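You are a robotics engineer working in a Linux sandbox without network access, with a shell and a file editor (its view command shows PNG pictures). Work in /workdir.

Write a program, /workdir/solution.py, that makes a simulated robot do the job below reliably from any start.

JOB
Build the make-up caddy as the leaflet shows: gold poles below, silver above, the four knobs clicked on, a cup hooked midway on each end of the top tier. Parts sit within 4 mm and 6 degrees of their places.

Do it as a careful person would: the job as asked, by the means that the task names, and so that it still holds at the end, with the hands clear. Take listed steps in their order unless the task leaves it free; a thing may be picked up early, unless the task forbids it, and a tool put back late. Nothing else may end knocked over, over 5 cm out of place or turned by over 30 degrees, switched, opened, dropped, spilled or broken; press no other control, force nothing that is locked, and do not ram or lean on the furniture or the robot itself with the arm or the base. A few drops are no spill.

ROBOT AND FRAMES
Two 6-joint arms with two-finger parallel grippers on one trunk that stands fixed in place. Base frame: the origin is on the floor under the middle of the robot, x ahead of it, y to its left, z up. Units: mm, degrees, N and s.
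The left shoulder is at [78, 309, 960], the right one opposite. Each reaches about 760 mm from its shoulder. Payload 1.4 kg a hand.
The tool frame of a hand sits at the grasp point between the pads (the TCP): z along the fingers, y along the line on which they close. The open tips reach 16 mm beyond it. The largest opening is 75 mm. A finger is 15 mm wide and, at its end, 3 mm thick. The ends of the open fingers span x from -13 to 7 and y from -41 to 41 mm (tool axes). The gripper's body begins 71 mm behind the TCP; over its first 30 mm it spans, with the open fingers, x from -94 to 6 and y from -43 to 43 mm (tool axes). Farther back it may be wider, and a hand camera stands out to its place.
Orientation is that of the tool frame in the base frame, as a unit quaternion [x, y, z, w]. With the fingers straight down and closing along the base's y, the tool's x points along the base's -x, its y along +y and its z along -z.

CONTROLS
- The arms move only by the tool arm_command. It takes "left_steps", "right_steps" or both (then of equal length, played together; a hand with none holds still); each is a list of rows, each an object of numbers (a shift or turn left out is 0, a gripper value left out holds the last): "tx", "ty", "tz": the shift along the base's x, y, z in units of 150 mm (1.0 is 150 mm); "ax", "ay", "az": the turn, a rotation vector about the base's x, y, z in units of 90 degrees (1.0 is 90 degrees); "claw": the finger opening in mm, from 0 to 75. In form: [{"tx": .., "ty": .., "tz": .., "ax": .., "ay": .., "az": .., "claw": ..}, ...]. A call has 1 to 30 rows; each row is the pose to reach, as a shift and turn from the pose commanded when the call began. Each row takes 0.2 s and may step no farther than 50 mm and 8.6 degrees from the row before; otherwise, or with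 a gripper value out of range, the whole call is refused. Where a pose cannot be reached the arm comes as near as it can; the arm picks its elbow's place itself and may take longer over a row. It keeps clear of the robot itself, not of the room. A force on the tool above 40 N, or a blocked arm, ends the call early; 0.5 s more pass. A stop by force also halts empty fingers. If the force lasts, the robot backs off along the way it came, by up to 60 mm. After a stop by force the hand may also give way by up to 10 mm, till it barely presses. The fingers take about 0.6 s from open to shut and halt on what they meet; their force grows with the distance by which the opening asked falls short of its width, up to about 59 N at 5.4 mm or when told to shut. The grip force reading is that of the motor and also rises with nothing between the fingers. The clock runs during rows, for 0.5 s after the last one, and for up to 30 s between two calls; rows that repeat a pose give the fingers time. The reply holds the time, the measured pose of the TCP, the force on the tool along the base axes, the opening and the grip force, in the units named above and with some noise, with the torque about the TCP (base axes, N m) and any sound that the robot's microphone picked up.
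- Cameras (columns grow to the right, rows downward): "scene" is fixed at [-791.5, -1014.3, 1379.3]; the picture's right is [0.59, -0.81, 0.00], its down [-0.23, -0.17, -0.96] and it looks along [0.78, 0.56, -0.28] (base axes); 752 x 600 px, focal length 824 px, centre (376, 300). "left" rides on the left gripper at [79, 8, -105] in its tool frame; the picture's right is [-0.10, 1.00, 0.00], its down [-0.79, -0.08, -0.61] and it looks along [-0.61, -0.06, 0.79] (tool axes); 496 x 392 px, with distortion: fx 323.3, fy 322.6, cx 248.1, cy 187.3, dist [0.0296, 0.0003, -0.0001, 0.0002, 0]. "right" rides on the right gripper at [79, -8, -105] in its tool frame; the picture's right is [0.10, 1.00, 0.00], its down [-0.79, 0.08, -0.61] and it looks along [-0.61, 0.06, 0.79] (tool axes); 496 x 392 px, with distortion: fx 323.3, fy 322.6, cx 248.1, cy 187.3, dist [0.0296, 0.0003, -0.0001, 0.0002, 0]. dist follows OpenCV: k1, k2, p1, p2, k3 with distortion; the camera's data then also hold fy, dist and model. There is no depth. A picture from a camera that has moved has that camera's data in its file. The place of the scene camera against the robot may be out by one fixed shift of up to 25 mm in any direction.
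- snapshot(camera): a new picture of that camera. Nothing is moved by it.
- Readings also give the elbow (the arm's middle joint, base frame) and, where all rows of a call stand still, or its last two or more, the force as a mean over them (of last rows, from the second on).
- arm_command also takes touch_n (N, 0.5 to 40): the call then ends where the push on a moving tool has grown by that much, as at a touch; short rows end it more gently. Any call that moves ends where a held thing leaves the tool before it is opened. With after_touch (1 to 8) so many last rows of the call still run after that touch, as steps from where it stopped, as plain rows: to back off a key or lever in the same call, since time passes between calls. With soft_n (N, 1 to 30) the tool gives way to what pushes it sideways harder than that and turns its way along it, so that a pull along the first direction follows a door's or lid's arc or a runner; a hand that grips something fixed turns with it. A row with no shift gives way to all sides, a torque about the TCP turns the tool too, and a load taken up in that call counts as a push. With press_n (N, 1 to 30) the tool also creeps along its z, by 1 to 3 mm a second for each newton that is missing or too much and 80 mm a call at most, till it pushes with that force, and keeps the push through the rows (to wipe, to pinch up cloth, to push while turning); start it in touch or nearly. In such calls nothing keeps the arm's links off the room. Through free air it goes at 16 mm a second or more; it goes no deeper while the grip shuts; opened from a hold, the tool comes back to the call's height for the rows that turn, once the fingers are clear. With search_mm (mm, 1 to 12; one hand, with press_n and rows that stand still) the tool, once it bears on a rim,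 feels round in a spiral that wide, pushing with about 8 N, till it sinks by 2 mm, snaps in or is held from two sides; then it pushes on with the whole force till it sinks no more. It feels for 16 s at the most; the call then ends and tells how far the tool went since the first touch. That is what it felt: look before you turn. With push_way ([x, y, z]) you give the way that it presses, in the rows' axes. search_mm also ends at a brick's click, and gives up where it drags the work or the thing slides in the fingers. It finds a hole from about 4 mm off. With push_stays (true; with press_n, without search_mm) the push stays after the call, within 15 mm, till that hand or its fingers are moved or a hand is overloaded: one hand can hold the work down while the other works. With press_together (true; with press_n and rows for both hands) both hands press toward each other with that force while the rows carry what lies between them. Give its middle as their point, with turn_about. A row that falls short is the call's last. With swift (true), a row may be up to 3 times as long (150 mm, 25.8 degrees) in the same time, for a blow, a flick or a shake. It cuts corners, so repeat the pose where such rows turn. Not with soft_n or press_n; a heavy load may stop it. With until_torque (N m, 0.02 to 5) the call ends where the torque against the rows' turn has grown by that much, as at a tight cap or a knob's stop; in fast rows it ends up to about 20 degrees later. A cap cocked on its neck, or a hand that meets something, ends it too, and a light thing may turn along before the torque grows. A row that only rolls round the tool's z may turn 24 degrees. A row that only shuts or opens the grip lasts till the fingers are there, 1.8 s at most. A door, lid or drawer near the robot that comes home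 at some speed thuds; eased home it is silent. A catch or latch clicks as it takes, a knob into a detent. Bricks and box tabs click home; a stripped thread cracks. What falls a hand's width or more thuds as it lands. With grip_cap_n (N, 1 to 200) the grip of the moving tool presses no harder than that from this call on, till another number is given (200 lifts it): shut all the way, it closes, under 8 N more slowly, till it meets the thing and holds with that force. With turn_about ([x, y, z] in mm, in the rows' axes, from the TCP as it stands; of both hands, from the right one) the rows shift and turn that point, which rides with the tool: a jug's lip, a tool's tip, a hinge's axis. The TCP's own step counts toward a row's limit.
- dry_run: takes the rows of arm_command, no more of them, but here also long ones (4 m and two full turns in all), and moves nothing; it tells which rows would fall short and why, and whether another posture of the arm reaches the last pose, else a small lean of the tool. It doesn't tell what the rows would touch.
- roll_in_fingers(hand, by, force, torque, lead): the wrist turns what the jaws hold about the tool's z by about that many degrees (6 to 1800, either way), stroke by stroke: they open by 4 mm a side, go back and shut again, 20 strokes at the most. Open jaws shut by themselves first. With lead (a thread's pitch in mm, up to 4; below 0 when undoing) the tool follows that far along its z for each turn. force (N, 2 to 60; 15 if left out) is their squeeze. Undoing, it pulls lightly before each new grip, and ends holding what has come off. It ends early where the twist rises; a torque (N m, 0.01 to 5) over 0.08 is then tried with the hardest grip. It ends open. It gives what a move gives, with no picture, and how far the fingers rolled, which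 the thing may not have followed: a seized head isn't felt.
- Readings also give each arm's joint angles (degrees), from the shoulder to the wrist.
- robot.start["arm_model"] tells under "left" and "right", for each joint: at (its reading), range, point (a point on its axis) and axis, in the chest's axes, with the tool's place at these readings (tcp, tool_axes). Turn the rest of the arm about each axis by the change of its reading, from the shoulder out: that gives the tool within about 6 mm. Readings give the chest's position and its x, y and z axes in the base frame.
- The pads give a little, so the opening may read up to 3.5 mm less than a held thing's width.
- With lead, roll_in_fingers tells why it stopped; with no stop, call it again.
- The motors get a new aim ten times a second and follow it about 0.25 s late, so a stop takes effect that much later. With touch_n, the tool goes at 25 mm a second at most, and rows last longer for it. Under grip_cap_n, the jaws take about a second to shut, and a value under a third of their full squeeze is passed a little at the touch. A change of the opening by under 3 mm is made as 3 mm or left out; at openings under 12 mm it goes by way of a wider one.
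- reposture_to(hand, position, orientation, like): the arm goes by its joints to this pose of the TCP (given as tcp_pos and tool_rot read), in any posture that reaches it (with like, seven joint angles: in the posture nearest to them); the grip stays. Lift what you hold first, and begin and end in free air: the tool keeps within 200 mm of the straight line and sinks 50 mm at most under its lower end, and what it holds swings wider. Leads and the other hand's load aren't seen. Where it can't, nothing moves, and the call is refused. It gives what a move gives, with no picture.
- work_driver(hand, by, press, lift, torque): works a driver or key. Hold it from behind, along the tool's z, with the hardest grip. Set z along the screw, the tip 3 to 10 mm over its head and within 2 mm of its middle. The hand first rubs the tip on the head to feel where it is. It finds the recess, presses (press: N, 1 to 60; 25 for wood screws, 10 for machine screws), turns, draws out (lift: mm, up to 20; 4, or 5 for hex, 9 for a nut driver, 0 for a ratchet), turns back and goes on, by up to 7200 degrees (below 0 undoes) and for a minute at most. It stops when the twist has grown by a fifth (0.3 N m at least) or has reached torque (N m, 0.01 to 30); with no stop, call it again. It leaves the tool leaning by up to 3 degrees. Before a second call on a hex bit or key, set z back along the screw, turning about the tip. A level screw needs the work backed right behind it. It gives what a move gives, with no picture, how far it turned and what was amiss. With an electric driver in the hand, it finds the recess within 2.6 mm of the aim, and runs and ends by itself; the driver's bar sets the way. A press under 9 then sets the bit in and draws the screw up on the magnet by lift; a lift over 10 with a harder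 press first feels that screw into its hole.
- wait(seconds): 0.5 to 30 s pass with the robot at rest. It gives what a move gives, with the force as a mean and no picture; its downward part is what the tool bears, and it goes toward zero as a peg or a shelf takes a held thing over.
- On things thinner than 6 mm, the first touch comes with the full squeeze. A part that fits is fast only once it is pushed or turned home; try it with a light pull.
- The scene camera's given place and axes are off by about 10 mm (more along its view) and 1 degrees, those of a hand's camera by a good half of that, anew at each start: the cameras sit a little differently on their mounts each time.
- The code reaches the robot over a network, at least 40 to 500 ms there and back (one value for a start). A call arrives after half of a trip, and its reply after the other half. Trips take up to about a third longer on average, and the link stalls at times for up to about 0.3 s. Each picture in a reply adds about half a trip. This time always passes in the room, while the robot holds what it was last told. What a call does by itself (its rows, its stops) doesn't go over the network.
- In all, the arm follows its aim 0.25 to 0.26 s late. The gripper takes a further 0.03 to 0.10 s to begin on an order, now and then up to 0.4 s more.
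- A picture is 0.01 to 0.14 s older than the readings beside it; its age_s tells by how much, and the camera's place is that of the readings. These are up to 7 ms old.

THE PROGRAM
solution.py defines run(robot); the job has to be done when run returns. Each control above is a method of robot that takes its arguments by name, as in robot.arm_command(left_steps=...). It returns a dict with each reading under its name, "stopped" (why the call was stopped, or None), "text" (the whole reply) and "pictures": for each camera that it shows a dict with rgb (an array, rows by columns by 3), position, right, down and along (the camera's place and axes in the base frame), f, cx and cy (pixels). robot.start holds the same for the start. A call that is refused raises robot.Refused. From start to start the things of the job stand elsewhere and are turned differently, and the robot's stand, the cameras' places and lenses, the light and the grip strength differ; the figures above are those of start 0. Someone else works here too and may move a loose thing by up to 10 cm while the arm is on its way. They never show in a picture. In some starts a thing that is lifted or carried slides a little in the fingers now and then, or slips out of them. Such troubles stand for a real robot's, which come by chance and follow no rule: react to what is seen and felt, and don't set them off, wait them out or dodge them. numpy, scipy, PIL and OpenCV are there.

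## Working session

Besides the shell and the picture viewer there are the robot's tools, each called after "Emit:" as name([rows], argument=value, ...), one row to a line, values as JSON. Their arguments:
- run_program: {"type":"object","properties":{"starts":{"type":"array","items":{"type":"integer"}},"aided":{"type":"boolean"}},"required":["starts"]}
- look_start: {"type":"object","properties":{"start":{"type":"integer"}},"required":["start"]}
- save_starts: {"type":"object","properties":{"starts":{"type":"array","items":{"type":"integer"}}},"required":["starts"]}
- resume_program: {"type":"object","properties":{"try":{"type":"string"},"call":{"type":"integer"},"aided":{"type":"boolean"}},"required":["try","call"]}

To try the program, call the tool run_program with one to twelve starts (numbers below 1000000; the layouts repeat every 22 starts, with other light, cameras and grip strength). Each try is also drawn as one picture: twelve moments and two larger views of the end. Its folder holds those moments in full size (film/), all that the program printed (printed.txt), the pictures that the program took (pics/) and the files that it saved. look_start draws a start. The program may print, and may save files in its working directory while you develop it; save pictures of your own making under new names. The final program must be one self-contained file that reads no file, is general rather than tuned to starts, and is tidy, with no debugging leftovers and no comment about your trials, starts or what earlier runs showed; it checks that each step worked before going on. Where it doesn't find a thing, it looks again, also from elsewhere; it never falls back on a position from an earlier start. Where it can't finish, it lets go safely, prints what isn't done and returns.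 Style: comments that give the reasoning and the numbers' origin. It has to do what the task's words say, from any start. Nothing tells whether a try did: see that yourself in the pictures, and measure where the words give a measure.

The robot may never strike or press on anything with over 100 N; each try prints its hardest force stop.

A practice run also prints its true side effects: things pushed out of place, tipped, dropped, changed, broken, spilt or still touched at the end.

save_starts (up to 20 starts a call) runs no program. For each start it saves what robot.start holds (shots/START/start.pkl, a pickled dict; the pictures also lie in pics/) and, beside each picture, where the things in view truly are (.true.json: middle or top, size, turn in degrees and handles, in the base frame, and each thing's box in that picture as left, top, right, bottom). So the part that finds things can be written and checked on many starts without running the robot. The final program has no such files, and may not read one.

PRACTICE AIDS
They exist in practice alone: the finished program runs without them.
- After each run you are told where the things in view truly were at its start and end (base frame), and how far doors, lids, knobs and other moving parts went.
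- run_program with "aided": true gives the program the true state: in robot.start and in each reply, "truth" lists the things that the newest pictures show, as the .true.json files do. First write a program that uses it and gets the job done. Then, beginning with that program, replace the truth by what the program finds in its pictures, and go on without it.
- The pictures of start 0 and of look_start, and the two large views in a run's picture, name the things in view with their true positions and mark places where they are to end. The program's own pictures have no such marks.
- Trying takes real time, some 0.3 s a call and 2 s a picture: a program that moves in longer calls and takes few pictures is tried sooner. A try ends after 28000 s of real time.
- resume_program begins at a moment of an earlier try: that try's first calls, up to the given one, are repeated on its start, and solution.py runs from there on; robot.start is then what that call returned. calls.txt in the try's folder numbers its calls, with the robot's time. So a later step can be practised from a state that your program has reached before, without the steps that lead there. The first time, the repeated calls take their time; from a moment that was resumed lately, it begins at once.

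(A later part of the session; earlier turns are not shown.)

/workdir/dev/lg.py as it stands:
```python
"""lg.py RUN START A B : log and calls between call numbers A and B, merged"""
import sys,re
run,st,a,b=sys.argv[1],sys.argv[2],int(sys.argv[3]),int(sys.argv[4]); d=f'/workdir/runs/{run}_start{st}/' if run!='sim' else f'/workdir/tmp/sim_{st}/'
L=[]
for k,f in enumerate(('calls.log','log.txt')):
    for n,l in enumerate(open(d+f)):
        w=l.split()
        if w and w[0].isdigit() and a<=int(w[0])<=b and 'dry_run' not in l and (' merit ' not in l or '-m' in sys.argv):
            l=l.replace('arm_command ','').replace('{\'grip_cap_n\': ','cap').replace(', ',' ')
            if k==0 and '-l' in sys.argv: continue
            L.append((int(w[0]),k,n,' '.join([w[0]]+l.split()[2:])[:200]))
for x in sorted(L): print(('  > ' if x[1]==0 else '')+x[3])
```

```bash
cd /workdir; grep -E "^(417|460|508|555|603|647|689|786|1428|1461|1675) " runs/019_start36/truth.log | cut -c1-700; python3 dev/lg.py 019 36 417 460 -l | cut -c1-150
```

```text
417 lower tier | base [424 -45 775] y92 t0 | tier [580 179 767] y64 t0 | tier [424 -44 877] y-88 t0 | gold [469 45 833] y-57 t0 | silver [352 -453 797] y-87 t0 | gold [373 41 833] y-73 t0 | silver [349 -401 797] y-87 t0 | gold [379 -135 833] y-86 t0 | silver [347 -349 797] y-87 t0 | gold [475 -131 833] y-133 t0 | silver [344 -297 797] y-87 t0 | cup [429 132 776] y164 t0 | cup [423 -334 776] y-95 t0 | knob [423 -237 764] y130 t83 | knob [371 -249 764] y25 t83 | board [450 -103 758] y-87 t0
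460 silver pole 1 | base [424 -45 775] y92 t0 | tier [580 179 767] y64 t0 | tier [424 -45 877] y-88 t0 | gold [469 45 833] y-57 t0 | silver [476 -130 919] y-102 t0 | gold [373 41 833] y-73 t0 | silver [349 -401 797] y-87 t0 | gold [379 -135 833] y-86 t0 | silver [347 -349 797] y-87 t0 | gold [476 -131 833] y-133 t0 | silver [344 -297 797] y-87 t0 | cup [429 132 776] y164 t0 | cup [423 -334 776] y-95 t0 | knob [423 -237 764] y130 t83 | knob [371 -249 764] y25 t83 | board [450 -103 758] y-87 t0
508 silver pole 2 | base [424 -45 775] y92 t0 | tier [580 179 767] y64 t0 | tier [424 -44 877] y-88 t0 | silver [476 -131 920] y-102 t0 | gold [373 41 833] y-74 t0 | silver [349 -401 797] y-87 t0 | gold [379 -135 833] y-86 t0 | silver [347 -349 797] y-87 t0 | gold [476 -131 833] y-133 t0 | silver [469 46 920] y-28 t0 | cup [429 132 776] y164 t0 | cup [423 -334 776] y-95 t0 | knob [490 253 764] y-55 t83 | knob [423 -237 764] y130 t83 | knob [371 -249 764] y25 t83 | board [450 -103 758] y-87 t0
555 silver pole 3 | base [424 -44 775] y92 t0 | tier [580 179 767] y64 t0 | tier [424 -45 877] y-88 t0 | gold [469 45 833] y-57 t0 | silver [476 -131 920] y-102 t0 | gold [373 42 833] y-74 t1 | silver [373 42 920] y-87 t0 | gold [379 -134 833] y-86 t0 | silver [347 -349 797] y-87 t0 | gold [476 -131 833] y-133 t0 | silver [469 45 919] y-28 t0 | cup [429 132 776] y164 t0 | cup [423 -334 776] y-95 t0 | knob [416 209 764] y-113 t83 | knob [490 253 764] y-54 t83 | knob [423 -237 764] y130 t83
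603 silver pole 4 | base [424 -44 775] y92 t0 | tier [580 179 767] y64 t0 | tier [424 -45 877] y-88 t0 | silver [476 -131 920] y-102 t0 | gold [373 42 833] y-73 t0 | silver [373 42 920] y-88 t0 | gold [380 -134 833] y-86 t0 | silver [380 -134 920] y-118 t0 | gold [476 -131 833] y-133 t0 | silver [469 45 920] y-28 t0 | cup [429 132 776] y164 t0 | cup [423 -334 776] y-95 t0 | knob [423 -236 764] y130 t83 | knob [371 -249 764] y25 t83 | board [450 -103 758] y-87 t0
647 upper tier | base [424 -44 775] y92 t0 | tier [425 -45 955] y92 t0 | tier [424 -45 877] y-88 t0 | silver [476 -131 919] y-102 t0 | gold [373 42 833] y-73 t0 | silver [373 42 919] y-87 t0 | gold [380 -134 833] y-86 t0 | silver [380 -135 919] y-118 t0 | gold [476 -131 833] y-133 t0 | silver [469 45 919] y-28 t0 | cup [429 132 776] y164 t0 | cup [423 -334 776] y-95 t0 | knob [423 -236 764] y130 t83 | knob [371 -249 764] y25 t83 | board [450 -103 758] y-87 t0
689 knob 1 | base [424 -44 775] y92 t0 | tier [426 -46 955] y92 t0 | tier [425 -45 877] y-88 t0 | silver [477 -131 919] y-102 t0 | gold [373 41 833] y-73 t0 | silver [374 41 920] y-87 t1 | gold [380 -135 833] y-86 t0 | silver [380 -135 919] y-118 t0 | gold [476 -131 833] y-133 t0 | cup [429 132 776] y164 t0 | cup [423 -334 776] y-95 t0 | knob [477 -131 973] y164 t1 | knob [423 -237 764] y130 t83 | knob [371 -249 764] y25 t83 | board [450 -103 758] y-87 t0 | leaflet [789 -412 878] y-87 t0
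786 knob 1 | base [423 -45 775] y91 t0 | tier [422 -45 956] y91 t0 | tier [423 -46 877] y-89 t0 | silver [468 -129 920] y-101 t8 | gold [373 42 833] y-74 t0 | silver [373 42 919] y-89 t0 | gold [377 -135 833] y-86 t0 | silver [376 -134 920] y-120 t2 | gold [473 -133 833] y-134 t0 | silver [469 44 919] y-28 t0 | cup [429 132 776] y164 t0 | cup [423 -334 776] y-95 t0 | knob [470 -131 997] y102 t1 | knob [424 -237 764] y130 t83 | knob [371 -249 764] y25 t83 | board [450 -103 758] y-87 t0
1428 knob 1 | base [423 -46 775] y91 t0 | tier [421 -48 956] y90 t0 | tier [423 -46 877] y-88 t0 | silver [466 -135 920] y-97 t6 | gold [373 41 833] y-75 t0 | silver [373 41 920] y-89 t1 | gold [377 -135 833] y-86 t0 | silver [375 -135 920] y-119 t3 | gold [474 -133 833] y-133 t0 | silver [469 42 920] y-27 t1 | cup [430 132 776] y164 t0 | cup [423 -334 776] y-95 t0 | knob [471 -135 997] y-179 t2 | knob [424 -237 764] y130 t83 | knob [371 -249 764] y25 t83 | board [450 -103 758] y-87 t0
1461 knob 2 | base [423 -46 775] y91 t0 | tier [421 -48 955] y90 t0 | tier [423 -46 877] y-88 t0 | silver [466 -135 920] y-97 t6 | gold [373 41 833] y-75 t0 | silver [373 40 920] y-89 t0 | gold [377 -135 833] y-86 t0 | silver [375 -135 920] y-119 t3 | gold [474 -133 833] y-133 t0 | cup [430 132 776] y164 t0 | cup [423 -334 776] y-95 t0 | knob [469 41 973] y-148 t1 | knob [424 -237 764] y130 t83 | knob [371 -249 764] y25 t83 | board [450 -103 758] y-87 t0
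1675 inspection | base [423 -46 775] y91 t0 | tier [422 -46 956] y90 t0 | tier [423 -46 877] y-89 t0 | gold [469 43 833] y-57 t0 | silver [466 -134 920] y-98 t7 | gold [373 41 833] y-75 t0 | silver [373 41 919] y-89 t0 | gold [377 -135 833] y-86 t0 | silver [376 -134 920] y-121 t1 | gold [474 -133 833] y-133 t0 | silver [470 42 920] y-25 t0 | cup [421 67 948] y-180 t3 | cup [423 -159 949] y0 t2 | knob [470 42 973] y-147 t0 | knob [373 41 973] y95 t0 | knob [424 -237 764] y130 t83
417 done lower tier cpu 117.57 rss 368
417 == silver pole 1
417 prepare cup [430.5 -338.5 777.5] False 0.33
417 prepare cup [440.9 128.7 776.2] False 0.43
417 prepare knob [428.1 205.9 763.7] False 0.04
417 prepare knob [431.9 -241.4 764.9] False 0.09
417 prepare knob [378.6 -252.4 764.9] False 0.17
417 prepare knob [502.3 249.2 763.6] False 0.07
417 direct (0.17 0.19 0.11 0.06) right
421 look ((silver pole 0.81))
421 pick silver pole [0.4 -0.1 0.0 -0.0 -0.0 -0.0]
426 kept silver pole 0.85 161 0.88 162 0.53 4.64
426 look ((silver pole 0.83))
426 pick silver pole [0.1 -0.0 0.1 -0.1 0.1 -0.0]
429 at [0.6 0.1 0.0 -0.1 0.0 0.2] [-0.7 0.0 0.3]
430 width 12.60 14.00
432 look ((silver pole 0.88))
432 held [-1.0 0.2 -0.3 0.3 1.5 -0.4] 12.60
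432 watch -0.02 223 [-79.3 216.6 84.3] False
435 look ((tier 0.85))
439 look ((silver pole 0.93) (tier 0.91))
439 hover [-1.1 0.2 -0.2 0.3 1.0 -0.1]
444 look ((silver pole 0.94) (tier 0.81))
444 watched 40.00 138.00
444 gap 12 [-0.9 2.0 29.2 0.3 -0.3 0.0] [-0.6 2.0 0.1 0.0 -0.1 -0.0]
449 look ((silver pole 0.91) (tier 0.89))
449 watched 36.00 141.00
449 gap 3 [0.5 -0.2 19.1 -0.1 0.1 -0.0] [-0.1 0.1 0.2 -0.0 0.0 -0.0]
450 push [-0.4 0.1 -4.6 -0.2 0.4 -0.3] 943.80 [0.3 0.1 0.5] 0.48
451 push [-0.6 -0.7 -6.6 0.0 -0.1 0.1] 937.19 [0.9 0.2 -0.1] -1.11
452 push [0.4 0.3 -4.0 0.0 -0.3 0.2] 933.21 [0.3 -0.6 -0.1] -0.15
453 push [1.0 0.3 -4.3 -0.1 -0.0 0.1] 928.96 [-0.1 -0.1 2.4] 0.58
454 push [3.0 1.3 -0.5 0.2 -1.0 0.2] 928.44 [-0.8 -0.9 7.1] 4.89
455 eased [1.3 -0.1 0.7 -0.1 -0.3 0.0] [-0.4 -0.4 -1.3] True
459 look ((silver pole 0.91))
459 seated [0.2 -0.8 -0.4 0.1 -0.2 0.0]
460 done silver pole 1 cpu 127.94 rss 368
460 == silver pole 2
460 direct (0.24 0.60 0.46) left
```

```bash
cd /workdir; python3 dev/lg.py 019 36 603 786 -l | cut -c1-150
```

```text
603 done silver pole 4 cpu 159.92 rss 368
603 == upper tier
603 prepare cup [430.2 -338.8 777.6] False 0.33
603 prepare cup [440.9 128.5 776.2] False 0.43
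603 prepare knob [428.3 205.7 763.7] False 0.04
603 prepare knob [431.6 -241.6 765.0] False 0.09
603 prepare knob [378.5 -253.0 764.8] False 0.05
603 prepare knob [502.5 248.9 763.6] False 0.07
603 direct (0.58) left
607 look ((tier 0.85))
607 pick tier [0.3 -0.3 0.0 0.0 -0.0 -0.3]
611 look ((tier 0.85))
611 pick tier [0.3 -0.2 -0.0 0.1 -0.0 -0.2]
614 at [-0.1 0.3 0.1 -0.0 0.2 0.0] [1.1 0.0 0.6]
615 width 2.50 2.00
618 held [-0.7 -0.0 -0.5 -0.4 0.2 0.0] 2.50
618 watch 0.08 162 [-128.4 -188.8 131.9] False
622 look ((tier 0.80))
626 look ((tier 0.85) (tier 0.86))
626 hover [-0.8 0.1 -0.3 -0.3 0.2 0.2]
631 look ((tier 0.84) (tier 0.81))
631 watched 100.69 155.78
631 gap 12 [-0.2 -0.3 33.7 0.1 0.0 0.2] [-1.3 -0.7 -0.0 0.1 0.2 0.0]
635 look ((tier 0.88) (tier 0.79))
635 watched 108.84 140.66
635 gap 3 [0.1 -0.1 25.2 -0.2 -0.1 0.1] [0.0 0.0 0.0 -0.0 -0.1 0.0]
636 push [-0.9 0.2 -4.9 -0.2 -0.0 0.1] 984.34 [-0.6 -0.1 -0.2] 0.05
637 push [0.7 0.4 -4.6 -0.2 -0.0 0.2] 979.96 [0.0 -0.2 -0.8] 0.37
638 push [0.3 0.6 -5.4 0.3 0.2 -0.4] 974.92 [-0.1 0.4 -1.0] -0.02
639 push [-0.5 -0.6 -5.4 0.0 0.1 -0.3] 968.92 [-0.1 -0.9 -0.6] -0.42
640 push [0.9 -0.7 -3.7 -0.4 -0.3 -0.3] 965.10 [-0.4 0.9 0.3] 0.74
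641 push [3.2 -2.3 -0.1 -0.7 -1.3 0.1] 965.59 [-1.0 1.1 4.6] 5.51
642 eased [0.4 -0.0 2.3 -0.1 0.0 -0.1] [-0.5 0.4 -4.0] True
646 look ((tier 0.87))
646 seated [0.2 -0.3 0.0 -0.1 0.1 -0.2]
647 done upper tier cpu 168.20 rss 368
647 == knob 1
647 direct (2.52 3.65 2.59 2.53) left
651 refit knob 0.58 62 0.75 63 0.00 10.25
651 look ((knob 0.71))
651 pick knob [0.1 0.2 0.9 0.1 -0.0 -0.1]
655 look ((knob 0.78))
655 pick knob [-0.1 -0.1 1.8 0.3 -0.1 0.0]
658 at [0.4 -0.3 0.1 0.0 0.6 -0.2] [0.0 0.0 0.2]
659 width 19.40 21.00
661 look ((knob 0.91))
661 held [0.6 -0.0 -0.8 0.1 0.6 -0.5] 19.40
661 watch -2.06 225 [-94.2 -227.2 115.0] False
664 look ((tier 0.82))
668 look ((knob 0.69) (tier 0.81))
668 hover [-0.9 -0.5 1.1 0.2 0.5 -0.5]
674 look ((knob 0.69) (tier 0.78))
674 watched 15.00 207.31
674 gap 12 [0.4 0.0 21.5 -0.1 0.8 0.0] [-0.3 -0.2 0.1 -0.1 0.9 0.0]
679 look ((knob 0.73) (tier 0.83))
679 watched 16.00 205.70
679 gap 3 [0.8 -0.5 14.6 -0.6 -0.8 -0.0] [-0.3 -0.3 -0.2 -0.3 -0.5 -0.0]
683 push [-0.7 -0.4 -4.6 -0.1 0.2 0.1] 991.18 [-0.7 0.8 1.3] 0.42
684 push [0.2 0.0 -4.7 -0.2 0.1 0.1] 986.50 [0.9 -0.8 0.8] 0.76
685 push [1.4 -2.2 -1.9 -0.7 -0.7 0.2] 984.61 [-0.4 -1.3 2.7] 3.85
686 push [2.5 -1.2 -0.6 -0.7 -1.0 0.3] 984.13 [-1.6 0.6 3.2] 8.16
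687 push [0.9 -1.8 -2.0 -0.3 -0.1 -0.3] 982.33 [0.1 0.6 8.6] 22.57
688 TROUBLE knob 1 the left arm was held back from the robot itself
689 done knob 1 cpu 175.66 rss 368
691 == knob 1
691 direct (1.80) left
691 watch -0.18 176 [-178.0 -197.2 142.1] False
694 look ((tier 0.78))
698 look ((knob 0.69) (tier 0.88))
698 hover [-0.9 0.1 1.3 -0.1 -0.5 -0.0]
703 look ((knob 0.68) (tier 0.72))
703 watched 13.00 173.80
703 gap 12 [0.5 -0.0 19.2 0.2 -0.2 0.0] [0.1 0.2 -0.3 0.3 0.0 0.0]
708 look ((knob 0.66) (tier 0.79))
708 watched 15.00 165.13
708 gap 3 [-0.2 0.5 11.5 0.1 0.1 0.0] [-0.3 0.5 -0.5 0.2 0.0 0.0]
710 push [-0.7 -0.2 -4.0 0.1 0.1 -0.2] 993.40 [0.4 -0.8 -0.5] 0.99
711 push [1.0 -0.9 -1.6 -0.3 -0.5 0.1] 991.75 [1.2 -1.6 1.8] 4.32
712 push [1.9 -2.0 -1.1 -0.9 -0.7 -0.1] 990.76 [-1.7 2.6 1.4] 8.22
713 eased [-1.0 -1.1 8.2 -0.2 0.2 -0.0] [1.0 -1.3 0.4] False
713 missed [-1.0 -1.1 8.2 -0.2 0.2 -0.0] [1.0 -1.3 0.4]
716 look ((knob 0.70) (tier 0.75))
716 hover [-0.9 0.1 0.9 -0.1 0.3 -0.2]
718 look ((knob 0.68) (tier 0.75))
718 watched 18.00 185.54
718 gap 12 [-0.6 0.1 21.0 0.3 0.4 0.0] [0.0 0.1 0.1 0.0 -0.0 -0.0]
723 look ((knob 0.72) (tier 0.87))
723 watched 19.00 174.82
723 gap 3 [1.4 0.0 13.0 -0.4 -0.6 -0.0] [-0.2 -0.2 -0.2 -0.3 -0.2 -0.0]
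725 push [-0.3 0.7 -4.1 -0.0 -0.0 -0.1] 993.08 [-0.3 0.3 0.9] 0.91
726 push [0.7 -1.4 -2.3 -0.4 -0.6 -0.1] 990.79 [0.8 -0.6 1.0] 3.59
727 push [0.4 0.2 -5.9 0.0 0.0 -0.1] 985.03 [0.7 0.3 1.7] 2.68
728 push [1.8 -1.4 -0.8 -0.7 -0.7 -0.3] 984.26 [0.7 -0.8 2.8] 6.88
729 push [1.2 -2.4 -0.7 -1.1 -0.7 -0.3] 983.75 [0.1 0.0 5.8] 11.20
730 push [0.3 -0.8 -2.5 -0.0 0.4 0.3] 981.49 [0.4 -0.5 8.9] 26.66
731 push [-0.1 -0.3 -2.3 0.2 0.6 0.4] 979.20 [-1.6 0.6 11.1] 35.02
732 push [0.5 0.0 -1.8 -0.4 0.0 0.3] 977.36 [-0.3 -0.3 15.6] 43.75
733 push [1.6 -2.1 -1.8 0.3 0.4 0.1] 975.62 [-1.5 1.0 16.9] 52.67
734 push [1.5 -0.3 -3.5 0.0 -0.1 0.1] 972.09 [-1.2 0.9 20.0] 59.75
735 push [0.6 -1.0 -5.1 0.3 0.1 0.2] 967.00 [-0.4 -0.5 21.4] 65.29
736 eased [-0.8 -0.8 1.1 -0.5 -0.1 -0.0] [-3.0 1.7 -0.4] False
736 missed [-0.8 -0.8 1.1 -0.5 -0.1 -0.0] [-3.0 1.7 -0.4]
740 look ((knob 0.60) (tier 0.90))
740 hover [-1.5 0.0 1.0 -0.3 2.8 -0.2]
743 look ((knob 0.65) (tier 0.84))
743 watched 18.00 176.44
743 gap 12 [-0.3 -0.5 20.8 1.0 -0.0 0.0] [-0.5 -0.0 -0.2 0.4 0.1 0.0]
748 look ((knob 0.68) (tier 0.92))
748 watched 18.00 163.13
748 gap 3 [-0.4 -1.7 13.1 -0.7 -0.1 -0.0] [0.2 0.1 0.3 -0.3 -0.1 -0.0]
753 push [0.9 0.3 -2.0 -0.0 -0.2 0.1] 993.40 [-0.2 -0.1 0.9] 2.93
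754 push [0.0 -0.6 -4.6 -0.0 -0.2 0.0] 988.80 [-0.7 1.3 -0.3] 3.30
755 push [0.0 0.0 -4.2 -0.1 0.0 -0.2] 984.64 [1.1 -0.5 1.2] 4.11
756 push [1.2 -0.6 0.1 -0.6 -0.8 -0.0] 984.77 [-0.2 -0.5 8.7] 9.20
757 push [1.7 -0.4 -3.5 0.1 -0.2 0.1] 981.49 [-1.3 0.6 6.7] 24.46
758 push [1.0 0.9 -1.3 0.3 -0.0 0.3] 980.13 [-0.2 0.2 12.8] 34.21
759 push [0.3 0.2 -1.9 0.5 -0.0 0.4] 978.13 [0.7 0.2 20.6] 43.34
760 push [0.4 2.6 -6.1 0.9 1.0 0.5] 971.88 [-0.9 -0.2 23.5] 48.22
761 push [-0.2 3.4 -4.5 1.3 0.5 0.7] 967.14 [1.6 -1.7 32.1] 54.47
762 eased [1.2 -1.3 6.4 -0.2 -0.6 -0.0] [-0.9 1.9 -1.0] False
762 missed [1.2 -1.3 6.4 -0.2 -0.6 -0.0] [-0.9 1.9 -1.0]
766 look ((knob 0.74) (tier 0.85))
766 hover [-1.9 -0.1 1.4 -1.0 3.5 -0.8]
769 look ((knob 0.71) (tier 0.84))
769 watched 19.00 169.29
769 gap 12 [-1.6 -0.6 20.1 0.4 0.4 0.0] [0.1 -0.3 -0.5 0.0 -0.0 0.0]
774 look ((knob 0.67) (tier 0.91))
774 watched 14.00 151.69
774 gap 3 [-1.1 -1.6 14.0 -0.4 -0.3 -0.0] [0.4 0.4 -0.1 -0.1 -0.0 -0.0]
779 push [-0.9 0.6 -5.4 0.2 0.3 0.1] 991.61 [-1.1 0.0 0.9] -0.42
780 push [1.9 -1.0 -1.1 -0.7 -0.6 0.1] 990.42 [-0.9 1.0 1.8] 3.44
781 push [1.6 -2.3 -1.0 -1.0 -0.9 -0.2] 989.60 [0.6 -0.2 3.3] 7.47
782 push [1.6 -2.1 -0.6 -0.6 -0.8 -0.3] 989.31 [0.9 -0.4 3.5] 11.93
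783 eased [-0.8 -0.9 6.1 0.1 0.1 0.0] [-1.7 1.2 -0.3] False
783 missed [-0.8 -0.9 6.1 0.1 0.1 0.0] [-1.7 1.2 -0.3]
785 TROUBLE knob 1 the knob does not go home
786 done knob 1 cpu 189.71 rss 368
```

```bash
cd /workdir; awk '$1>=686 && $1<=692' runs/019_start36/calls.log | cut -c1-700; cat dev/src/60_arm.py
```

```text
686 810.2 arm_command left 2 [-1.5 2.3 -4.8 0.7 0.7 -0.2]   [478.3, -125.0, 982.1] F [-1.6, 0.6, 3.2] w 19.4 51.2  
687 812.3 arm_command left 7 [-10.5 5.9 -16.2 3.2 4.1 -1.4]   [476.6, -125.6, 980.3] F [0.1, 0.6, 8.6] w 19.4 50.8  
688 813.5 arm_command left 5 [-5.7 4.6 -9.8 1.8 1.8 -0.4]   [476.1, -125.8, 979.5] F [0.4, -0.9, 10.5] w 19.4 51.0  
690 815.4 arm_command left 5 [0.4 0.8 48.1 -0.0 0.0 0.0]   [463.3, -115.3, 1001.8] F [-2.3, 0.9, -1.6] w 19.4 50.7  
691 816.6 arm_command left 3 [13.2 -9.9 25.8 -4.5 -5.2 1.4]   [473.8, -123.4, 1023.2] F [-0.6, 1.8, -0.8] w 19.4 51.1  
692 816.6 dry_run right 7 [-47.9 8.2 25.6 9.3 20.5 -26.3]   None F None w None None  
# ----------------------------------------------------------------------------------------- arms

# The arms' typical errors, from cameras posed against parts whose places were known: the stand leans
# back, the arm's weight tips it forward again (degrees a mm of reach), and the fingers are shorter
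# than read. The slop is what such fixed errors leave unexplained from posture to posture.
STAND, SAG, SHORTER = shift(z=-2.8) @ turn(Y, -0.95), 0.001, shift(z=-4.8)
SLOP = spread(1.2, 0.22)
# Measured by pressing on a fixed thing: N m a radian for each joint, and the mm a newton by which
# the arm bends beyond what its motors read.
JOINT_STIFFNESS, FLEX = np.array([400, 400, 600, 13, 10.5, 10]), 0.35


class Arm:
    """One arm's readings, and the guesses that lead from them to where its tool really is."""

    def __init__(self, belief, name):
        self.name, self.side = name, SIDES[name]
        self.stand = Guess(belief, STAND, spread((12, 2, 1.5), (0.15, 0.25, 0)))
        sizes = (0.4, 0.4, 0.5, 3.0, 1.5, 2.0)          # the task: mostly 2 to 6 degrees in all
        self.errors = [Guess(belief, np.eye(4), spread(0, np.eye(3)[axis] * size))
                       for axis, size in zip(JOINT_AXES, sizes)]
        self.slop = Guess(belief, np.eye(4), SLOP)
        self.mount = Guess(belief, camera_mount(self.side), spread(0, 0))       # until it is calibrated
        self.reading, self.q, self.width, self.force = None, None, 75.0, np.zeros(3)
        self.bias = np.zeros(3)                         # its camera's places count from a zero up to 1 mm off
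        self.opening, self.way_up = 75.0, None          # while down at a part: how wide to open, where to rise to
        self.sent = None                                # while it presses: where the command has got to
        self.balance, self.lens = None, None            # its camera's colour gains, and a view of the open hand

    def read(self, T):
        """Takes a new reading of the tool. The slop changes wholly over some 150 mm or 30 degrees."""
        if self.reading is not None:
            step = step_between(self.reading, T)
            share = math.exp(-norm(step[:3]) / 300 - norm(step[3:]) / 60)
            self.slop.fade(share)
            self.slop.loosen((1 - share ** 2) * SLOP)
            self.slop.T = twist(share * untwist(self.slop.T))
        self.reading, self.q = T, backward(self.side, T)

    def footing(self, tool):
        """The chain of poses that carries the arm while it reaches out to this pose of the tool."""
        x, y, _ = np.moveaxis(tool[..., :3, 3] - shoulder(self.side), -1, 0)
        sag = turn(X, -SAG * y) @ turn(Y, SAG * x)
        return [shift(*shoulder(self.side)), self.stand, sag @ shift(*-shoulder(self.side))]

    def links(self):
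        joints = [link for pair in zip(link_steps(self.side, self.q), self.errors) for link in pair]
        return self.footing(forward(self.side, self.q + self.offsets)) + joints + [FLANGE_TO_TOOL @ SHORTER]

    def chain(self):
        return self.links() + [self.slop]

    @property
    def T(self):
        return end_of(self.chain())

    @property
    def offsets(self):
        """True joint angles minus read ones."""
        return np.array([untwist(error.T)[3 + axis] for error, axis in zip(self.errors, JOINT_AXES)])

    def frames(self, q):
        """Where the joints and the tool really are at these read angles, the slop apart."""
        *joints, tool = link_frames(self.side, q + self.offsets)
        footing = end_of(self.footing(tool))
        return [footing @ T for T in (*joints, tool @ SHORTER)]

    def joints_for(self, T):
        """The read joint angles at which the real tool is at T, the slop apart."""
        tool = T
        for _ in range(2):
            tool = inverse(end_of(self.footing(tool))) @ T @ inverse(SHORTER)
        return backward(self.side, tool) - self.offsets

    def reading_for(self, T):
        return forward(self.side, self.joints_for(T @ inverse(self.slop.T)))

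    def lead_for(self, newtons):
        """By what step the command must lead the tool for it to press straight down that much harder."""
        frames = link_frames(self.side, self.q)
        torques = [T[:3, axis] @ cross(frames[-1][:3, 3] - T[:3, 3], np.array([0, 0, -newtons / 1000]))
                   for T, axis in zip(frames, JOINT_AXES)]
        ahead = forward(self.side, self.q + np.degrees(torques / JOINT_STIFFNESS))
        return step_between(self.reading, shift(z=-FLEX * newtons) @ ahead)

    def blocks(self):
        frames = self.frames(self.q)[:-1] + [self.T]
        return [apply(frames[link], corners) for link, corners in arm_blocks(self.side, self.width)]


def fit_fingers(arm, pictures, offset):
    """Poses an arm's camera by its fingers, in pictures keyed by the opening, starting so far from
    the given place. Gives the agreement, the pose and its covariance."""
    belief, seen = Belief(), []
    mount = Guess(belief, inverse(SHORTER) @ camera_mount(arm.side), spread(6, 0.45))
    for width, picture in pictures.items():
        fingers = [Thing(belief, FINGERS[s], None, shift(y=s * width / 2), spread(0.1, 0.05)) for s in (1, -1)]
        means, body = belief.saved()[0], arm_blocks(arm.side, width)[0][1]
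        if not seen:
            mount.T = shift(*offset) @ mount.T
        seen += fit(belief, [View(picture, arm.balance, [mount], [body])], fingers, fingers, means=means)
    return agreement(seen, *(s.thing for s in seen))[0], mount.T, belief.P[mount.slot, mount.slot]
```

```bash
cd /workdir; cat dev/src/80_bench.py
```

```text
# ------------------------------------------------------------------------- moving and looking

TABLE_AREA = (-230, 300), (-490, 490)       # where loose parts can lie within reach, in the mat's frame
GONE, DOUBTFUL = 0.22, 0.6                  # a part in its believed place gives a merit of 0.4 to 1
# The soft arm pushes with about 1 N for each mm that it is sent too far, so it sinks by short steps
# and stops at a force that friction alone (up to 4 N) does not give.
SINK, BUMP = 12.0, 7.5
PATIENCE = 42                               # so many plain failures are borne in all


class Trouble(Exception):
    """A step did not work out; the message says how. A grave one uses up more of the patience."""

    def __init__(self, message, weight=1):
        super().__init__(message)
        self.weight = weight


def rows_for(arm, poses, claw=None, origin=None):
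    """The argument of arm_command or dry_run that leads from the origin through the poses."""
    steps = [step_between(arm.reading if origin is None else origin, T) / [150, 150, 150, 90, 90, 90] for T in poses]
    grip = {} if claw is None else {"claw": float(claw)}
    return {arm.name + "_steps": [dict(zip(("tx", "ty", "tz", "ax", "ay", "az"), s.tolist()), **grip) for s in steps]}


def note(*words):
    print(*words)


class Bench:
    """The robot and all that is known about the table: it moves the arms and looks."""

    def __init__(self, robot):
        self.robot, self.belief, self.heard = robot, Belief(), ""
        self.arms = [Arm(self.belief, name) for name in SIDES]
        self.read(robot.start)
        self.homes = {arm: backward(arm.side, shift(270, 430 * arm.side, 1010) @ pointing(20 * arm.side, 0))
                      for arm in self.arms}
        self.mat = self.new(MAT, None, shift(500, 0, MAT_TOP))
        upright = spread((0.5, 0.5, 0.2), (0.4, 0.4, 0))
        self.parts = [self.new(kind, self.mat, shift(ROW_X, side * y), upright)
                      for kind, side in ((GOLD, 1), (SILVER, -1)) for y in ROW_YS]
        fittings = [self.new(HOLDER, self.mat, shift(ROW_X, y)) for y in ROW_YS]
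        fittings += [self.new(PEG, self.mat, shift(ROW_X, y)) for y in PEG_YS]
        self.known = [self.mat, *fittings, *self.parts]
        self.base = self.new(BASE, self.mat, np.eye(4))
        self.parts.append(self.base)
        self.parts += [self.new(kind, self.mat, np.eye(4)) for kind in [TIER] * 2 + [CUP] * 2 + [KNOB] * 4]
        self.floor = MAT_TOP + GOLD_TIP + 15        # until the table has been seen, the arms stay above all parts
        self.seen = []                              # the sightings of the last look
        self.suspect = None                         # a place at which things were not as believed
        self.letdowns = []                          # places at which a part was made out but could not be had

    def new(self, kind, parent, T, covariance=np.zeros((6, 6))):
        return Thing(self.belief, kind, parent, T, covariance)

    def other(self, arm):
        return self.arms[arm is self.arms[0]]

    def held_by(self, arm):
        return next((thing for thing in self.known if thing.parent is arm), None)

    def free_arms(self):
        return [arm for arm in self.arms if not self.held_by(arm)]

    def missing(self):
        return [part for part in self.parts if part not in self.known]

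    def lose(self, thing):
        self.suspect = thing.middle
        thing.put(self.mat, thing.T, 0, 0)
        self.known.remove(thing)

    def space(self, without=None, around=None):
        """The things that stand, and the arm `around` as it is now."""
        clouds = [apply(thing.T, thing.kind.skin) for thing in self.known[1:]
                  if thing is not without and thing.parent not in self.arms]
        if around:
            clouds.append(arm_cloud(around, around.q, around.width, self.load(around)))
        return Space(self.mat.T, clouds, self.floor)

    def load(self, arm):
        """Some 400 points on what the arm holds, in the tool frame. They are scattered as far as the soft
        wrist swings them on the way, by some 6 degrees."""
        if thing := self.held_by(arm):
            points = apply(thing.guess.T, thing.kind.skin[::len(thing.kind.skin) // 400 + 1])
            return points + 0.11 * norm(points)[:, None] * np.resize(BALL, points.shape)
        return None

    # ------------------------------------------------------------------------------------ moving

    def read(self, reply):
        self.heard += str(reply.get("heard", ""))
        for arm in self.arms:
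            turned = Rotation.from_quat(reply[arm.name + "_tool_rot"]).as_matrix()
            arm.read(pose(turned, arm.bias + reply[arm.name + "_tcp_pos"]))
            arm.width, arm.force = max(reply[arm.name + "_gripper_width"], 0), np.array(reply[arm.name + "_ft_force"])

    def command(self, arm, poses, claw=None, origin=None, **options):
        """Plays rows through these read poses. They count from the reading, so the lead that the
        command has over the soft arm is kept."""
        reply = self.robot.arm_command(**rows_for(arm, poses, claw, origin), **options)
        self.read(reply)
        thing = self.held_by(arm)
        if thing and (arm.width < 0.8 or "left the tool" in reply["text"]):     # the thinnest wall reads 1.9 mm
            self.lose(thing)
            raise Trouble(f"the {thing.kind.name} slipped out of the {arm.name} hand")
        if reply["stopped"]:
            self.suspect = arm.T[:3, 3]
            raise Trouble(f"the {arm.name} arm was stopped: {reply['stopped']}", PATIENCE / 3)
        if "would meet" in reply["text"]:
            raise Trouble(f"the {arm.name} arm was held back from the robot itself")

    def grip(self, arm, opening, force=200):
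        self.command(arm, [arm.reading] * 3, opening, grip_cap_n=force)

    def make_room(self, arm, postures, width):
        """Sends the other arm home if it is in the way of these postures; if need be, this one goes first."""
        other = self.other(arm)
        space = Space(self.mat.T, [arm_cloud(other, other.q, other.width, self.load(other))])
        if space.tree_distance(*ball_centres(arm, np.array(postures), width, self.load(arm))).min() < 13:
            if not (self.go_home(other) or self.go_home(arm) and self.go_home(other)):
                raise Trouble(f"the {other.name} arm cannot make room")

    def go_home(self, arm):
        return self.find_way(arm, self.homes[arm])

    def travel(self, arm, goal, claw=None, polite=True):
        """Takes the arm to these joint angles on a free way, and gives whether it got there. If asked
        politely, the other arm makes room. As a last try the arm goes by way of its home."""
        if claw is not None and claw < arm.width - 3:
            self.grip(arm, claw)
        if polite:
            self.make_room(arm, [goal], max(arm.width, claw or 0))
        there = self.find_way(arm, goal) or any(self.go_home(each) and self.find_way(arm, goal)
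                                                for each in ([self.other(arm), arm] if polite else [arm]))
        if there and claw is not None and claw > arm.width + 3:
            self.grip(arm, claw)
        return there

    def find_way(self, arm, goal):
        """Plans a way and plays it in rows of at most 40 mm and 7 degrees, shorter ones toward its ends
        and corners. Gives whether the arm got there."""
        path, poses = find_path(arm, self.space(around=self.other(arm)), goal, self.load(arm)), [arm.reading]
        if path is None:
            return False
        for a, b in itertools.pairwise(path):
            q = straight(a, b, 10)
            steps = np.array([step_between(A, B) for A, B in itertools.pairwise(forward(arm.side, q))])
            effort = np.r_[0, np.cumsum(np.maximum(norm(steps[:, :3]) / 40, norm(steps[:, 3:]) / 7))]
            count = math.ceil(effort[-1] + 1.2)
            speeds = np.minimum(np.minimum(np.arange(count), np.arange(count)[::-1]) + 0.4, 1)
            shares = np.interp(np.cumsum(speeds) / speeds.sum() * effort[-1], effort, np.linspace(0, 1, len(q)))
            poses += list(forward(arm.side, a + shares[:, None] * (b - a)))
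        for k in range(0, len(poses) - 1, 30):
            # An arm that is held back would leave the planned way, so the robot is asked first.
            leg = poses[k + 1:k + 31]
            if "would meet" in self.robot.dry_run(**rows_for(arm, leg, origin=poses[k]))["text"]:
                note("  dry run says no")
                return False
            self.command(arm, leg, origin=poses[k])
            if norm(step_between(arm.reading, leg[-1]) * [1, 1, 1, 3, 3, 3]) > 30:
                note("  fell short", step_between(arm.reading, leg[-1]))
                return False
        return True

    def shift_by(self, arm, step, speed):
        """Moves the command straight by a step, so many mm a row."""
        count = min(30, math.ceil(max(norm(step[:3]) / speed, norm(step[3:]) / 4, 1)))
        self.command(arm, [stepped(arm.reading, step * (k + 1) / count) for k in range(count)])

    def servo(self, arm, T, tolerance, tries=2):
        """Brings the real tool straight to T, and gives whether it met nothing. The soft arm misses, so it
        is sent on by what is left. Far out it sticks and then jumps by some mm, so later steps are cut
        down and the tolerance widens."""
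        sinks = max(0, math.floor((arm.T[Z, 3] - T[Z, 3] + SINK / 2) / SINK))
        for k in range(-sinks, tries):
            left, step = step_between(arm.T, T), step_between(arm.reading, arm.reading_for(T))
            near = max(norm(left[:3]), norm(left[3:])) < tolerance * max(1, 0.6 * (k - 1))
            if not near and (norm(arm.force) < BUMP or step[Z] > 3):
                step *= np.interp(k, (1, 3), (1, 0.5))
                step[Z] = max(step[Z], np.clip(step[Z] + 5, -SINK, -SINK / 2))      # the last steps are the shortest
                self.shift_by(arm, step, 12 if step[Z] > 3 else 6)
        return norm(arm.force) < BUMP

    # ----------------------------------------------------------------------------------- looking

    def picture(self, arm):
        reply = self.robot.snapshot(camera=arm.name)
        picture, self.heard = reply["pictures"][arm.name], self.heard + str(reply.get("heard", ""))
        camera = pose(np.transpose([picture["right"], picture["down"], picture["along"]]), picture["position"])
        tool = camera @ inverse(camera_mount(arm.side))
        arm.bias += 0.3 * np.clip(step_between(arm.reading, tool)[:3], -1.5, 1.5)
        arm.read(tool)
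        return picture

    def view(self, arm, own_slop=False):
        """A new view. One that is to outlast the arm's next move needs a slop of its own."""
        picture = self.picture(arm)
        slop = Guess(self.belief, np.eye(4), SLOP) if own_slop else arm.slop
        blocks = arm.blocks() + self.other(arm).blocks() + [apply(DECK[0], box(*np.outer(DECK[1], (-1, 1))))]
        return View(picture, arm.balance, arm.links() + [slop, arm.mount], blocks)

    def fit(self, views, *options):
        return fit(self.belief, views, self.known, [thing for thing in self.known if thing.kind is not PEG], *options)

    def merit(self, views, thing):
        """From 0 to 1, how well the last look bears out a thing's pose. If little of it shows, it tends to a half."""
        share, count = agreement(self.seen, thing)
        colour = colour_agreement(views, thing, [other for other in self.known if other is not thing], 0.5)
        note("      merit", thing.kind.name, share, count, colour)
        return (share * min(1, colour / 0.5) * count + 5) / (count + 10)

    def riders(self, mover):
        return [thing for thing in self.known if thing.rides_on(mover)]

    def shake(self, mover, mm):
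        """Allows that a thing has slid between the pads, or been nudged on what carries it, by about so much."""
        if mover.parent in self.arms:
            mover.loosen((mm, 0.3 * mm, mm), (0.4 * mm, 1.3 * mm, 0.4 * mm), mover.parent.T)
        else:
            loose = 0.05 if len(self.riders(mover)) > 1 else 0.4        # the caddy stands on its four feet
            mover.loosen((mm, mm, loose * mm), np.array([loose, loose, min(80 / mover.kind.shape.radius, 3)]) * mm)

    def slips(self, mover):
        """Motions by which a thing may have gone astray, and their sizes: in the plane of the pads or of the
        table, and farther along its own axes. The first is no motion."""
        held, radius = mover.parent in self.arms, mover.kind.shape.radius
        plane = mover.parent.T @ shift(z=8) @ turn(X, 90) if held else shift(*mover.middle)
        x, y = grid(*[np.linspace(-1, 1, 41) * (14 if held else 22)] * 2)
        u, v, angle = RANDOM.normal(size=(3, 600)) * [[6], [6], [min(600 / radius, 30)]] * RANDOM.uniform(size=(3, 600))
        motions = [shift()[None], plane @ np.r_[shift(x, y), shift(u, v) @ turn(Z, angle)] @ inverse(plane)]
        for axis in mover.T[:3, :3].T:      # only a part in a joint can also sit too high
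            if abs(axis @ plane[:3, Z]) < 0.3 or mover.parent in self.parts:
                motions.append(shift(*np.outer(axis, np.arange(-1, 1, 0.01) * max(radius, 25))))
        motions, corners = np.concatenate(motions), apply(mover.T, mover.kind.skin[::len(mover.kind.skin) // 8])
        return motions, norm(apply(motions, corners) - corners).mean(1)

    def reconsider(self, mover, views, prior):
        """The fit follows the nearest edges, which are the wrong ones after a slip or a nudge. So the
        edges vote on many motions, and the winner is fitted too. It stays if it explains clearly more."""
        riders, (motions, sizes) = self.riders(mover), self.slips(mover)
        share, count = agreement(self.seen, *riders)
        # A long jump needs more proof, and so does a held part that only its own hand's camera sees.
        margins = (3 + 0.03 * count) * (1 + np.minimum(sizes, 12) / 6)
        margins *= 2 if mover.parent in self.arms and len(views) == 1 else 1
        votes = sum(s.votes(motions) for s in self.seen if s.thing in riders) - margins
        if not count or (share > DOUBTFUL and votes.max() < votes[0] + margins[0]):
            return
        best, fitted = votes.argmax(), self.belief.saved()
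        mover.guess.T, self.belief.P = inverse(mover.parent.T) @ motions[best] @ mover.T, prior[1].copy()
        self.shake(mover, max(sizes[best], 2 if share > DOUBTFUL else 3))
        widened, seen = self.belief.P.copy(), self.fit(views, 12, prior[0])
        (new_share, new_count), rest = agreement(seen, *riders), set(self.known) - set(riders)
        (rest_share, rest_count), new_rest_share = agreement(self.seen, *rest), agreement(seen, *rest)[0]
        gain = (new_share - share) * min(count, new_count) + min(0, (new_rest_share - rest_share) * rest_count + 3)
        note("    refit" if gain > margins[best] else "    kept", mover.kind.name, share, count, new_share, new_count, sizes[best], gain)
        if gain > margins[best]:
            self.seen, prior[1][:] = seen, widened
        else:
            self.belief.restore(fitted)

    def settle(self, views, things):
        """Fits all known things to the views, and makes sure of those given. Gives their merits."""
        prior = self.belief.saved()
        self.seen = self.fit(views)
        for mover in dict.fromkeys(thing.root() for thing in things):
            self.reconsider(mover, views, prior)
        return {thing: self.merit(views, thing) for thing in things}

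    def look(self, arms, *things, least=GONE):
        """Takes a picture with each of the arms and makes sure of the things."""
        merits = self.settle([self.view(arm) for arm in arms], things)
        note("    look", [(thing.kind.name, merit) for thing, merit in merits.items()])
        for thing, merit in merits.items():
            if merit < least:
                self.suspect = thing.middle
                raise Trouble(f"the {thing.kind.name} is not where it was")

    def calibrate(self, arm):
        """The camera sits up to 17 mm from its given place. Its own fingers, dark against the wall, show where.
        Edges behind them mislead, so the fit starts from several places, and if need be the hand turns away."""
        results, offsets = [], np.r_[np.zeros((1, 3)), 7 * np.eye(3), -7 * np.eye(3)]
        for x, y, heading, tilt in ((450, 430, 20, 38), (380, 500, 50, 38), (420, 460, 35, 10)):
            self.travel(arm, backward(arm.side, shift(x, y * arm.side, 1000) @ pointing(heading * arm.side, tilt)))
            pictures = {}
            for opening in (20, 75):
                self.grip(arm, opening)
                pictures[arm.width] = picture = self.picture(arm)
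            if not results:
                arm.balance = white_balance([picture])
            results += [fit_fingers(arm, pictures, offset) for offset in offsets]
            share, mount, covariance = max(results, key=lambda result: result[0])
            note("fingers", arm.name, [r[0] for r in results], step_between(camera_mount(arm.side), mount))
            if share > 0.78:        # a right fit gives 0.8 to 1, a wrong one less
                break
        arm.mount.reset(mount, covariance)
        arm.lens = View(picture, arm.balance, [arm.mount], [c for link, c in arm_blocks(arm.side, 75) if link == 6])

    def tour(self, spots, count, distances, earlier=()):
        """Takes so many views that between them show the spots as often and as variously as may be."""
        def shown(arm, cameras):
            seen = apply(inverse(cameras), spots)
            visible = arm.lens.shows(arm.lens.pixels(seen), seen[..., Z])
            toward = cameras[:, None, :3, 3] - spots
            visible &= toward[..., Z] * (spots[:, X] - DECK_EDGE) > -toward[..., X] * (DECK_TOP - spots[:, Z])
            return visible * np.minimum(1, 350 / norm(toward)) ** 2 * (unit(toward)[..., Z] > 0.35), unit(toward)

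        space, options, chosen = self.space(), [], []
        for arm in self.free_arms():
            q, cameras = viewpoints(arm, space, spots, distances, (-25, 35), 300)
            worth, toward = shown(arm, cameras)
            if len(spots) < 40:
                worth = worth * line_of_sight(space, cameras, spots, 45)
            options += [[arm, *option] for option in zip(q, worth, toward)]
        taken = [tuple(a[0] for a in shown(self.arms[0], view.T[None])) for view in earlier]
        for _ in range(min(count, len(options))):
            for worth, toward in taken:
                for option in options:      # a spot that has been seen is worth less, most so from the same side
                    option[2] = option[2] * (1 - worth * (0.3 + 0.6 * np.maximum((option[3] * toward).sum(1), 0) ** 8))
            arm, q, *last = options.pop(max(range(len(options)), key=lambda k: options[k][2].sum()))
            chosen.append((arm, q))
            taken = [last]
        views = []
        while chosen:
            arm, q = chosen.pop(min(range(len(chosen)), key=lambda k: norm((chosen[k][1] - chosen[k][0].q) * SWING)
                                    + 1e4 * (chosen[k][0] is not chosen[0][0])))
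            if self.travel(arm, q, 75):
                views.append(self.view(arm, own_slop=True))
        return views

    def ground(self, spacing, around=None, radius=0):
        """Points a little above the mat's level: all over the table, or just around a place."""
        points = apply(self.mat.T, np.stack(grid(*(np.arange(*ends, spacing) for ends in TABLE_AREA), [10]), -1))
        return points if around is None else points[norm(points[:, :2] - around[:2]) < radius]

    def survey(self):
        """Finds the mat, the arms' errors and the loose parts."""
        for arm in self.arms:
            self.calibrate(arm)
        count, views = len(self.belief.guesses), []
        for arm, (x, y, heading) in itertools.product(self.arms, ((300, 330, -5), (280, 150, -25))):
            self.travel(arm, backward(arm.side, shift(x, y * arm.side, 1020) @ pointing(heading * arm.side, 0)))
            views.append(self.view(arm, own_slop=True))
        if rough_mat(views) is None:
            views += self.tour(self.ground(35), 8, (280, 450), views)
        if (rough := rough_mat(views)) is None:
            raise Trouble("the mat is not to be seen", PATIENCE / 2)
        self.mat.guess.reset(rough, spread((25, 25, 1), (0.05, 0.05, 3)))
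        views += self.tour(self.ground(35), 12, (280, 450), views)
        fitted = self.fit_mat(views)
        if fitted:
            self.floor = MAT_TOP + HOOK_TOP + 10        # the poles are known now, and the rest is lower than this
            self.find_missing(views, self.ground(20))
        self.belief.forget_from(count)
        if not fitted:
            raise Trouble("the pictures of the mat do not agree", PATIENCE / 4)
        self.floor = self.mat.T[Z, 3] - MAT_THICKNESS

    def fit_mat(self, views):
        """Fits the mat and the arms' errors, and gives whether that worked. An arm whose views have
        caught the wrong edges starts again from errors drawn by chance."""
        def share(arm):         # a right fit gives 0.7 to 0.9, a wrong one about 0.2
            return agreement([s for s in seen if s.view.chain[-1] is arm.mount], *self.known)[0]

        (means, prior), results = self.belief.saved(), []
        while len(results) < 12:
            fit(self.belief, views, self.known, [self.mat], 60, means)
            self.belief.P = prior.copy()        # the same pictures are used again, with the poles to sharpen the fit
            seen = self.fit(views, 12)
            note("mat", untwist(self.mat.T), [share(arm) for arm in self.arms], [arm.offsets for arm in self.arms])
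            results.append((min(map(share, self.arms)), self.belief.saved()))
            if results[-1][0] > 0.6:
                break
            drawn = RANDOM.normal(size=len(prior)) * np.sqrt(abs(prior.diagonal()))
            good = [g for arm in self.arms if share(arm) > 0.6 for g in (self.mat.guess, arm.stand, *arm.errors)]
            self.belief.restore(([guess.T if guess in good else T @ twist(drawn[guess.slot])
                                  for guess, T in zip(self.belief.guesses, means)], prior))
        least, best = max(results, key=lambda result: result[0])
        self.belief.restore(best if least > 0.45 else (means, prior))
        return least > 0.45

    def find(self, kind, views, starts, known):
        """Yields the poses of parts of one kind, fitted from each list of starting poses. The plain ones come
        first. Then the best of the doubtful ones get a closer look, and those that stay so come last."""
        def matched(poses):
            merit, T = best_match(views, kind, poses, known, spread(4, (5, 5, 4 if kind in (BASE, TIER) else 20)))
            note("find", kind.name, merit, apply(T, kind.shape.middle), T[Z, Z])
            return merit * 0.85 ** sum(norm(apply(T, kind.shape.middle) - place) < 25 for place in self.letdowns), T

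        # Edges alone match by chance more easily than with a colour, most so those of a slim pole.
        (least, plain), doubtful, last = {SILVER: (0.5, 0.8), TIER: (0.5, 0.7)}.get(kind, (0.3, 0.6)), [], []
        for poses in starts:
            merit, T = matched(poses)
            if merit > plain:
                yield T
            elif merit > least / 2:
                doubtful.append((merit, T, poses))
        for _, T, poses in sorted(doubtful, key=lambda result: -result[0])[:6]:
            if (earlier := matched([T]))[0] > least / 2:        # else it has been found since
                middle, near = apply(T, kind.shape.middle), 170 + 1.2 * kind.shape.radius
                closer = self.tour(middle + kind.shape.radius * BALL[:12] * [1, 1, 0], 3, (near, near + 70))
                views += closer
                self.fit(closer, 8)
                note("  closer")
                merit, T = max([matched(poses + [T])] + [earlier] * bool(kind.colour), key=lambda result: result[0])
                if merit > (least + plain) / 2:
                    yield T
                else:
                    last.append((merit, T))
        for merit, T in sorted(last, key=lambda result: -result[0]):
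            if merit > least and matched([T])[0] > least / 2:
                yield T

    def found(self, thing, T, views):
        thing.put(self.mat, T, 3, 4)
        self.known.append(thing)
        fit(self.belief, views, self.known, [thing], 6)

    def find_missing(self, views, area, hints=()):
        """Seeks the missing parts at the hinted poses, on the table, and then in the trays."""
        for kind in (BASE, TIER, CUP, KNOB, GOLD, SILVER):
            missing = [part for part in self.missing() if part.kind is kind]
            count = len(missing) + {SILVER: 15, TIER: 6}.get(kind, 4)
            starts = [[[T] for hinted, T in hints if hinted is kind],
                      rough_poses(views, kind, area, self.mat.T[Z, 3] - 2, self.known, count)]
            for tray in self.known if kind not in (BASE, TIER) else ():
                points, others = apply(tray.T, tray.kind.shape.points), [t for t in self.known if t is not tray]
                if tray.kind in (BASE, TIER) and (kind.colour, tray.kind) != (PINK, BASE):
                    floor = tray.T[Z, 3] + (17.5 if tray.kind is BASE else 2)
                    starts.append(rough_poses(views, kind, points, floor, others, len(missing) + 4))
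            for thing, T in zip(missing, self.find(kind, views, itertools.chain(*starts), self.known)):
                self.found(thing, T, views)
```

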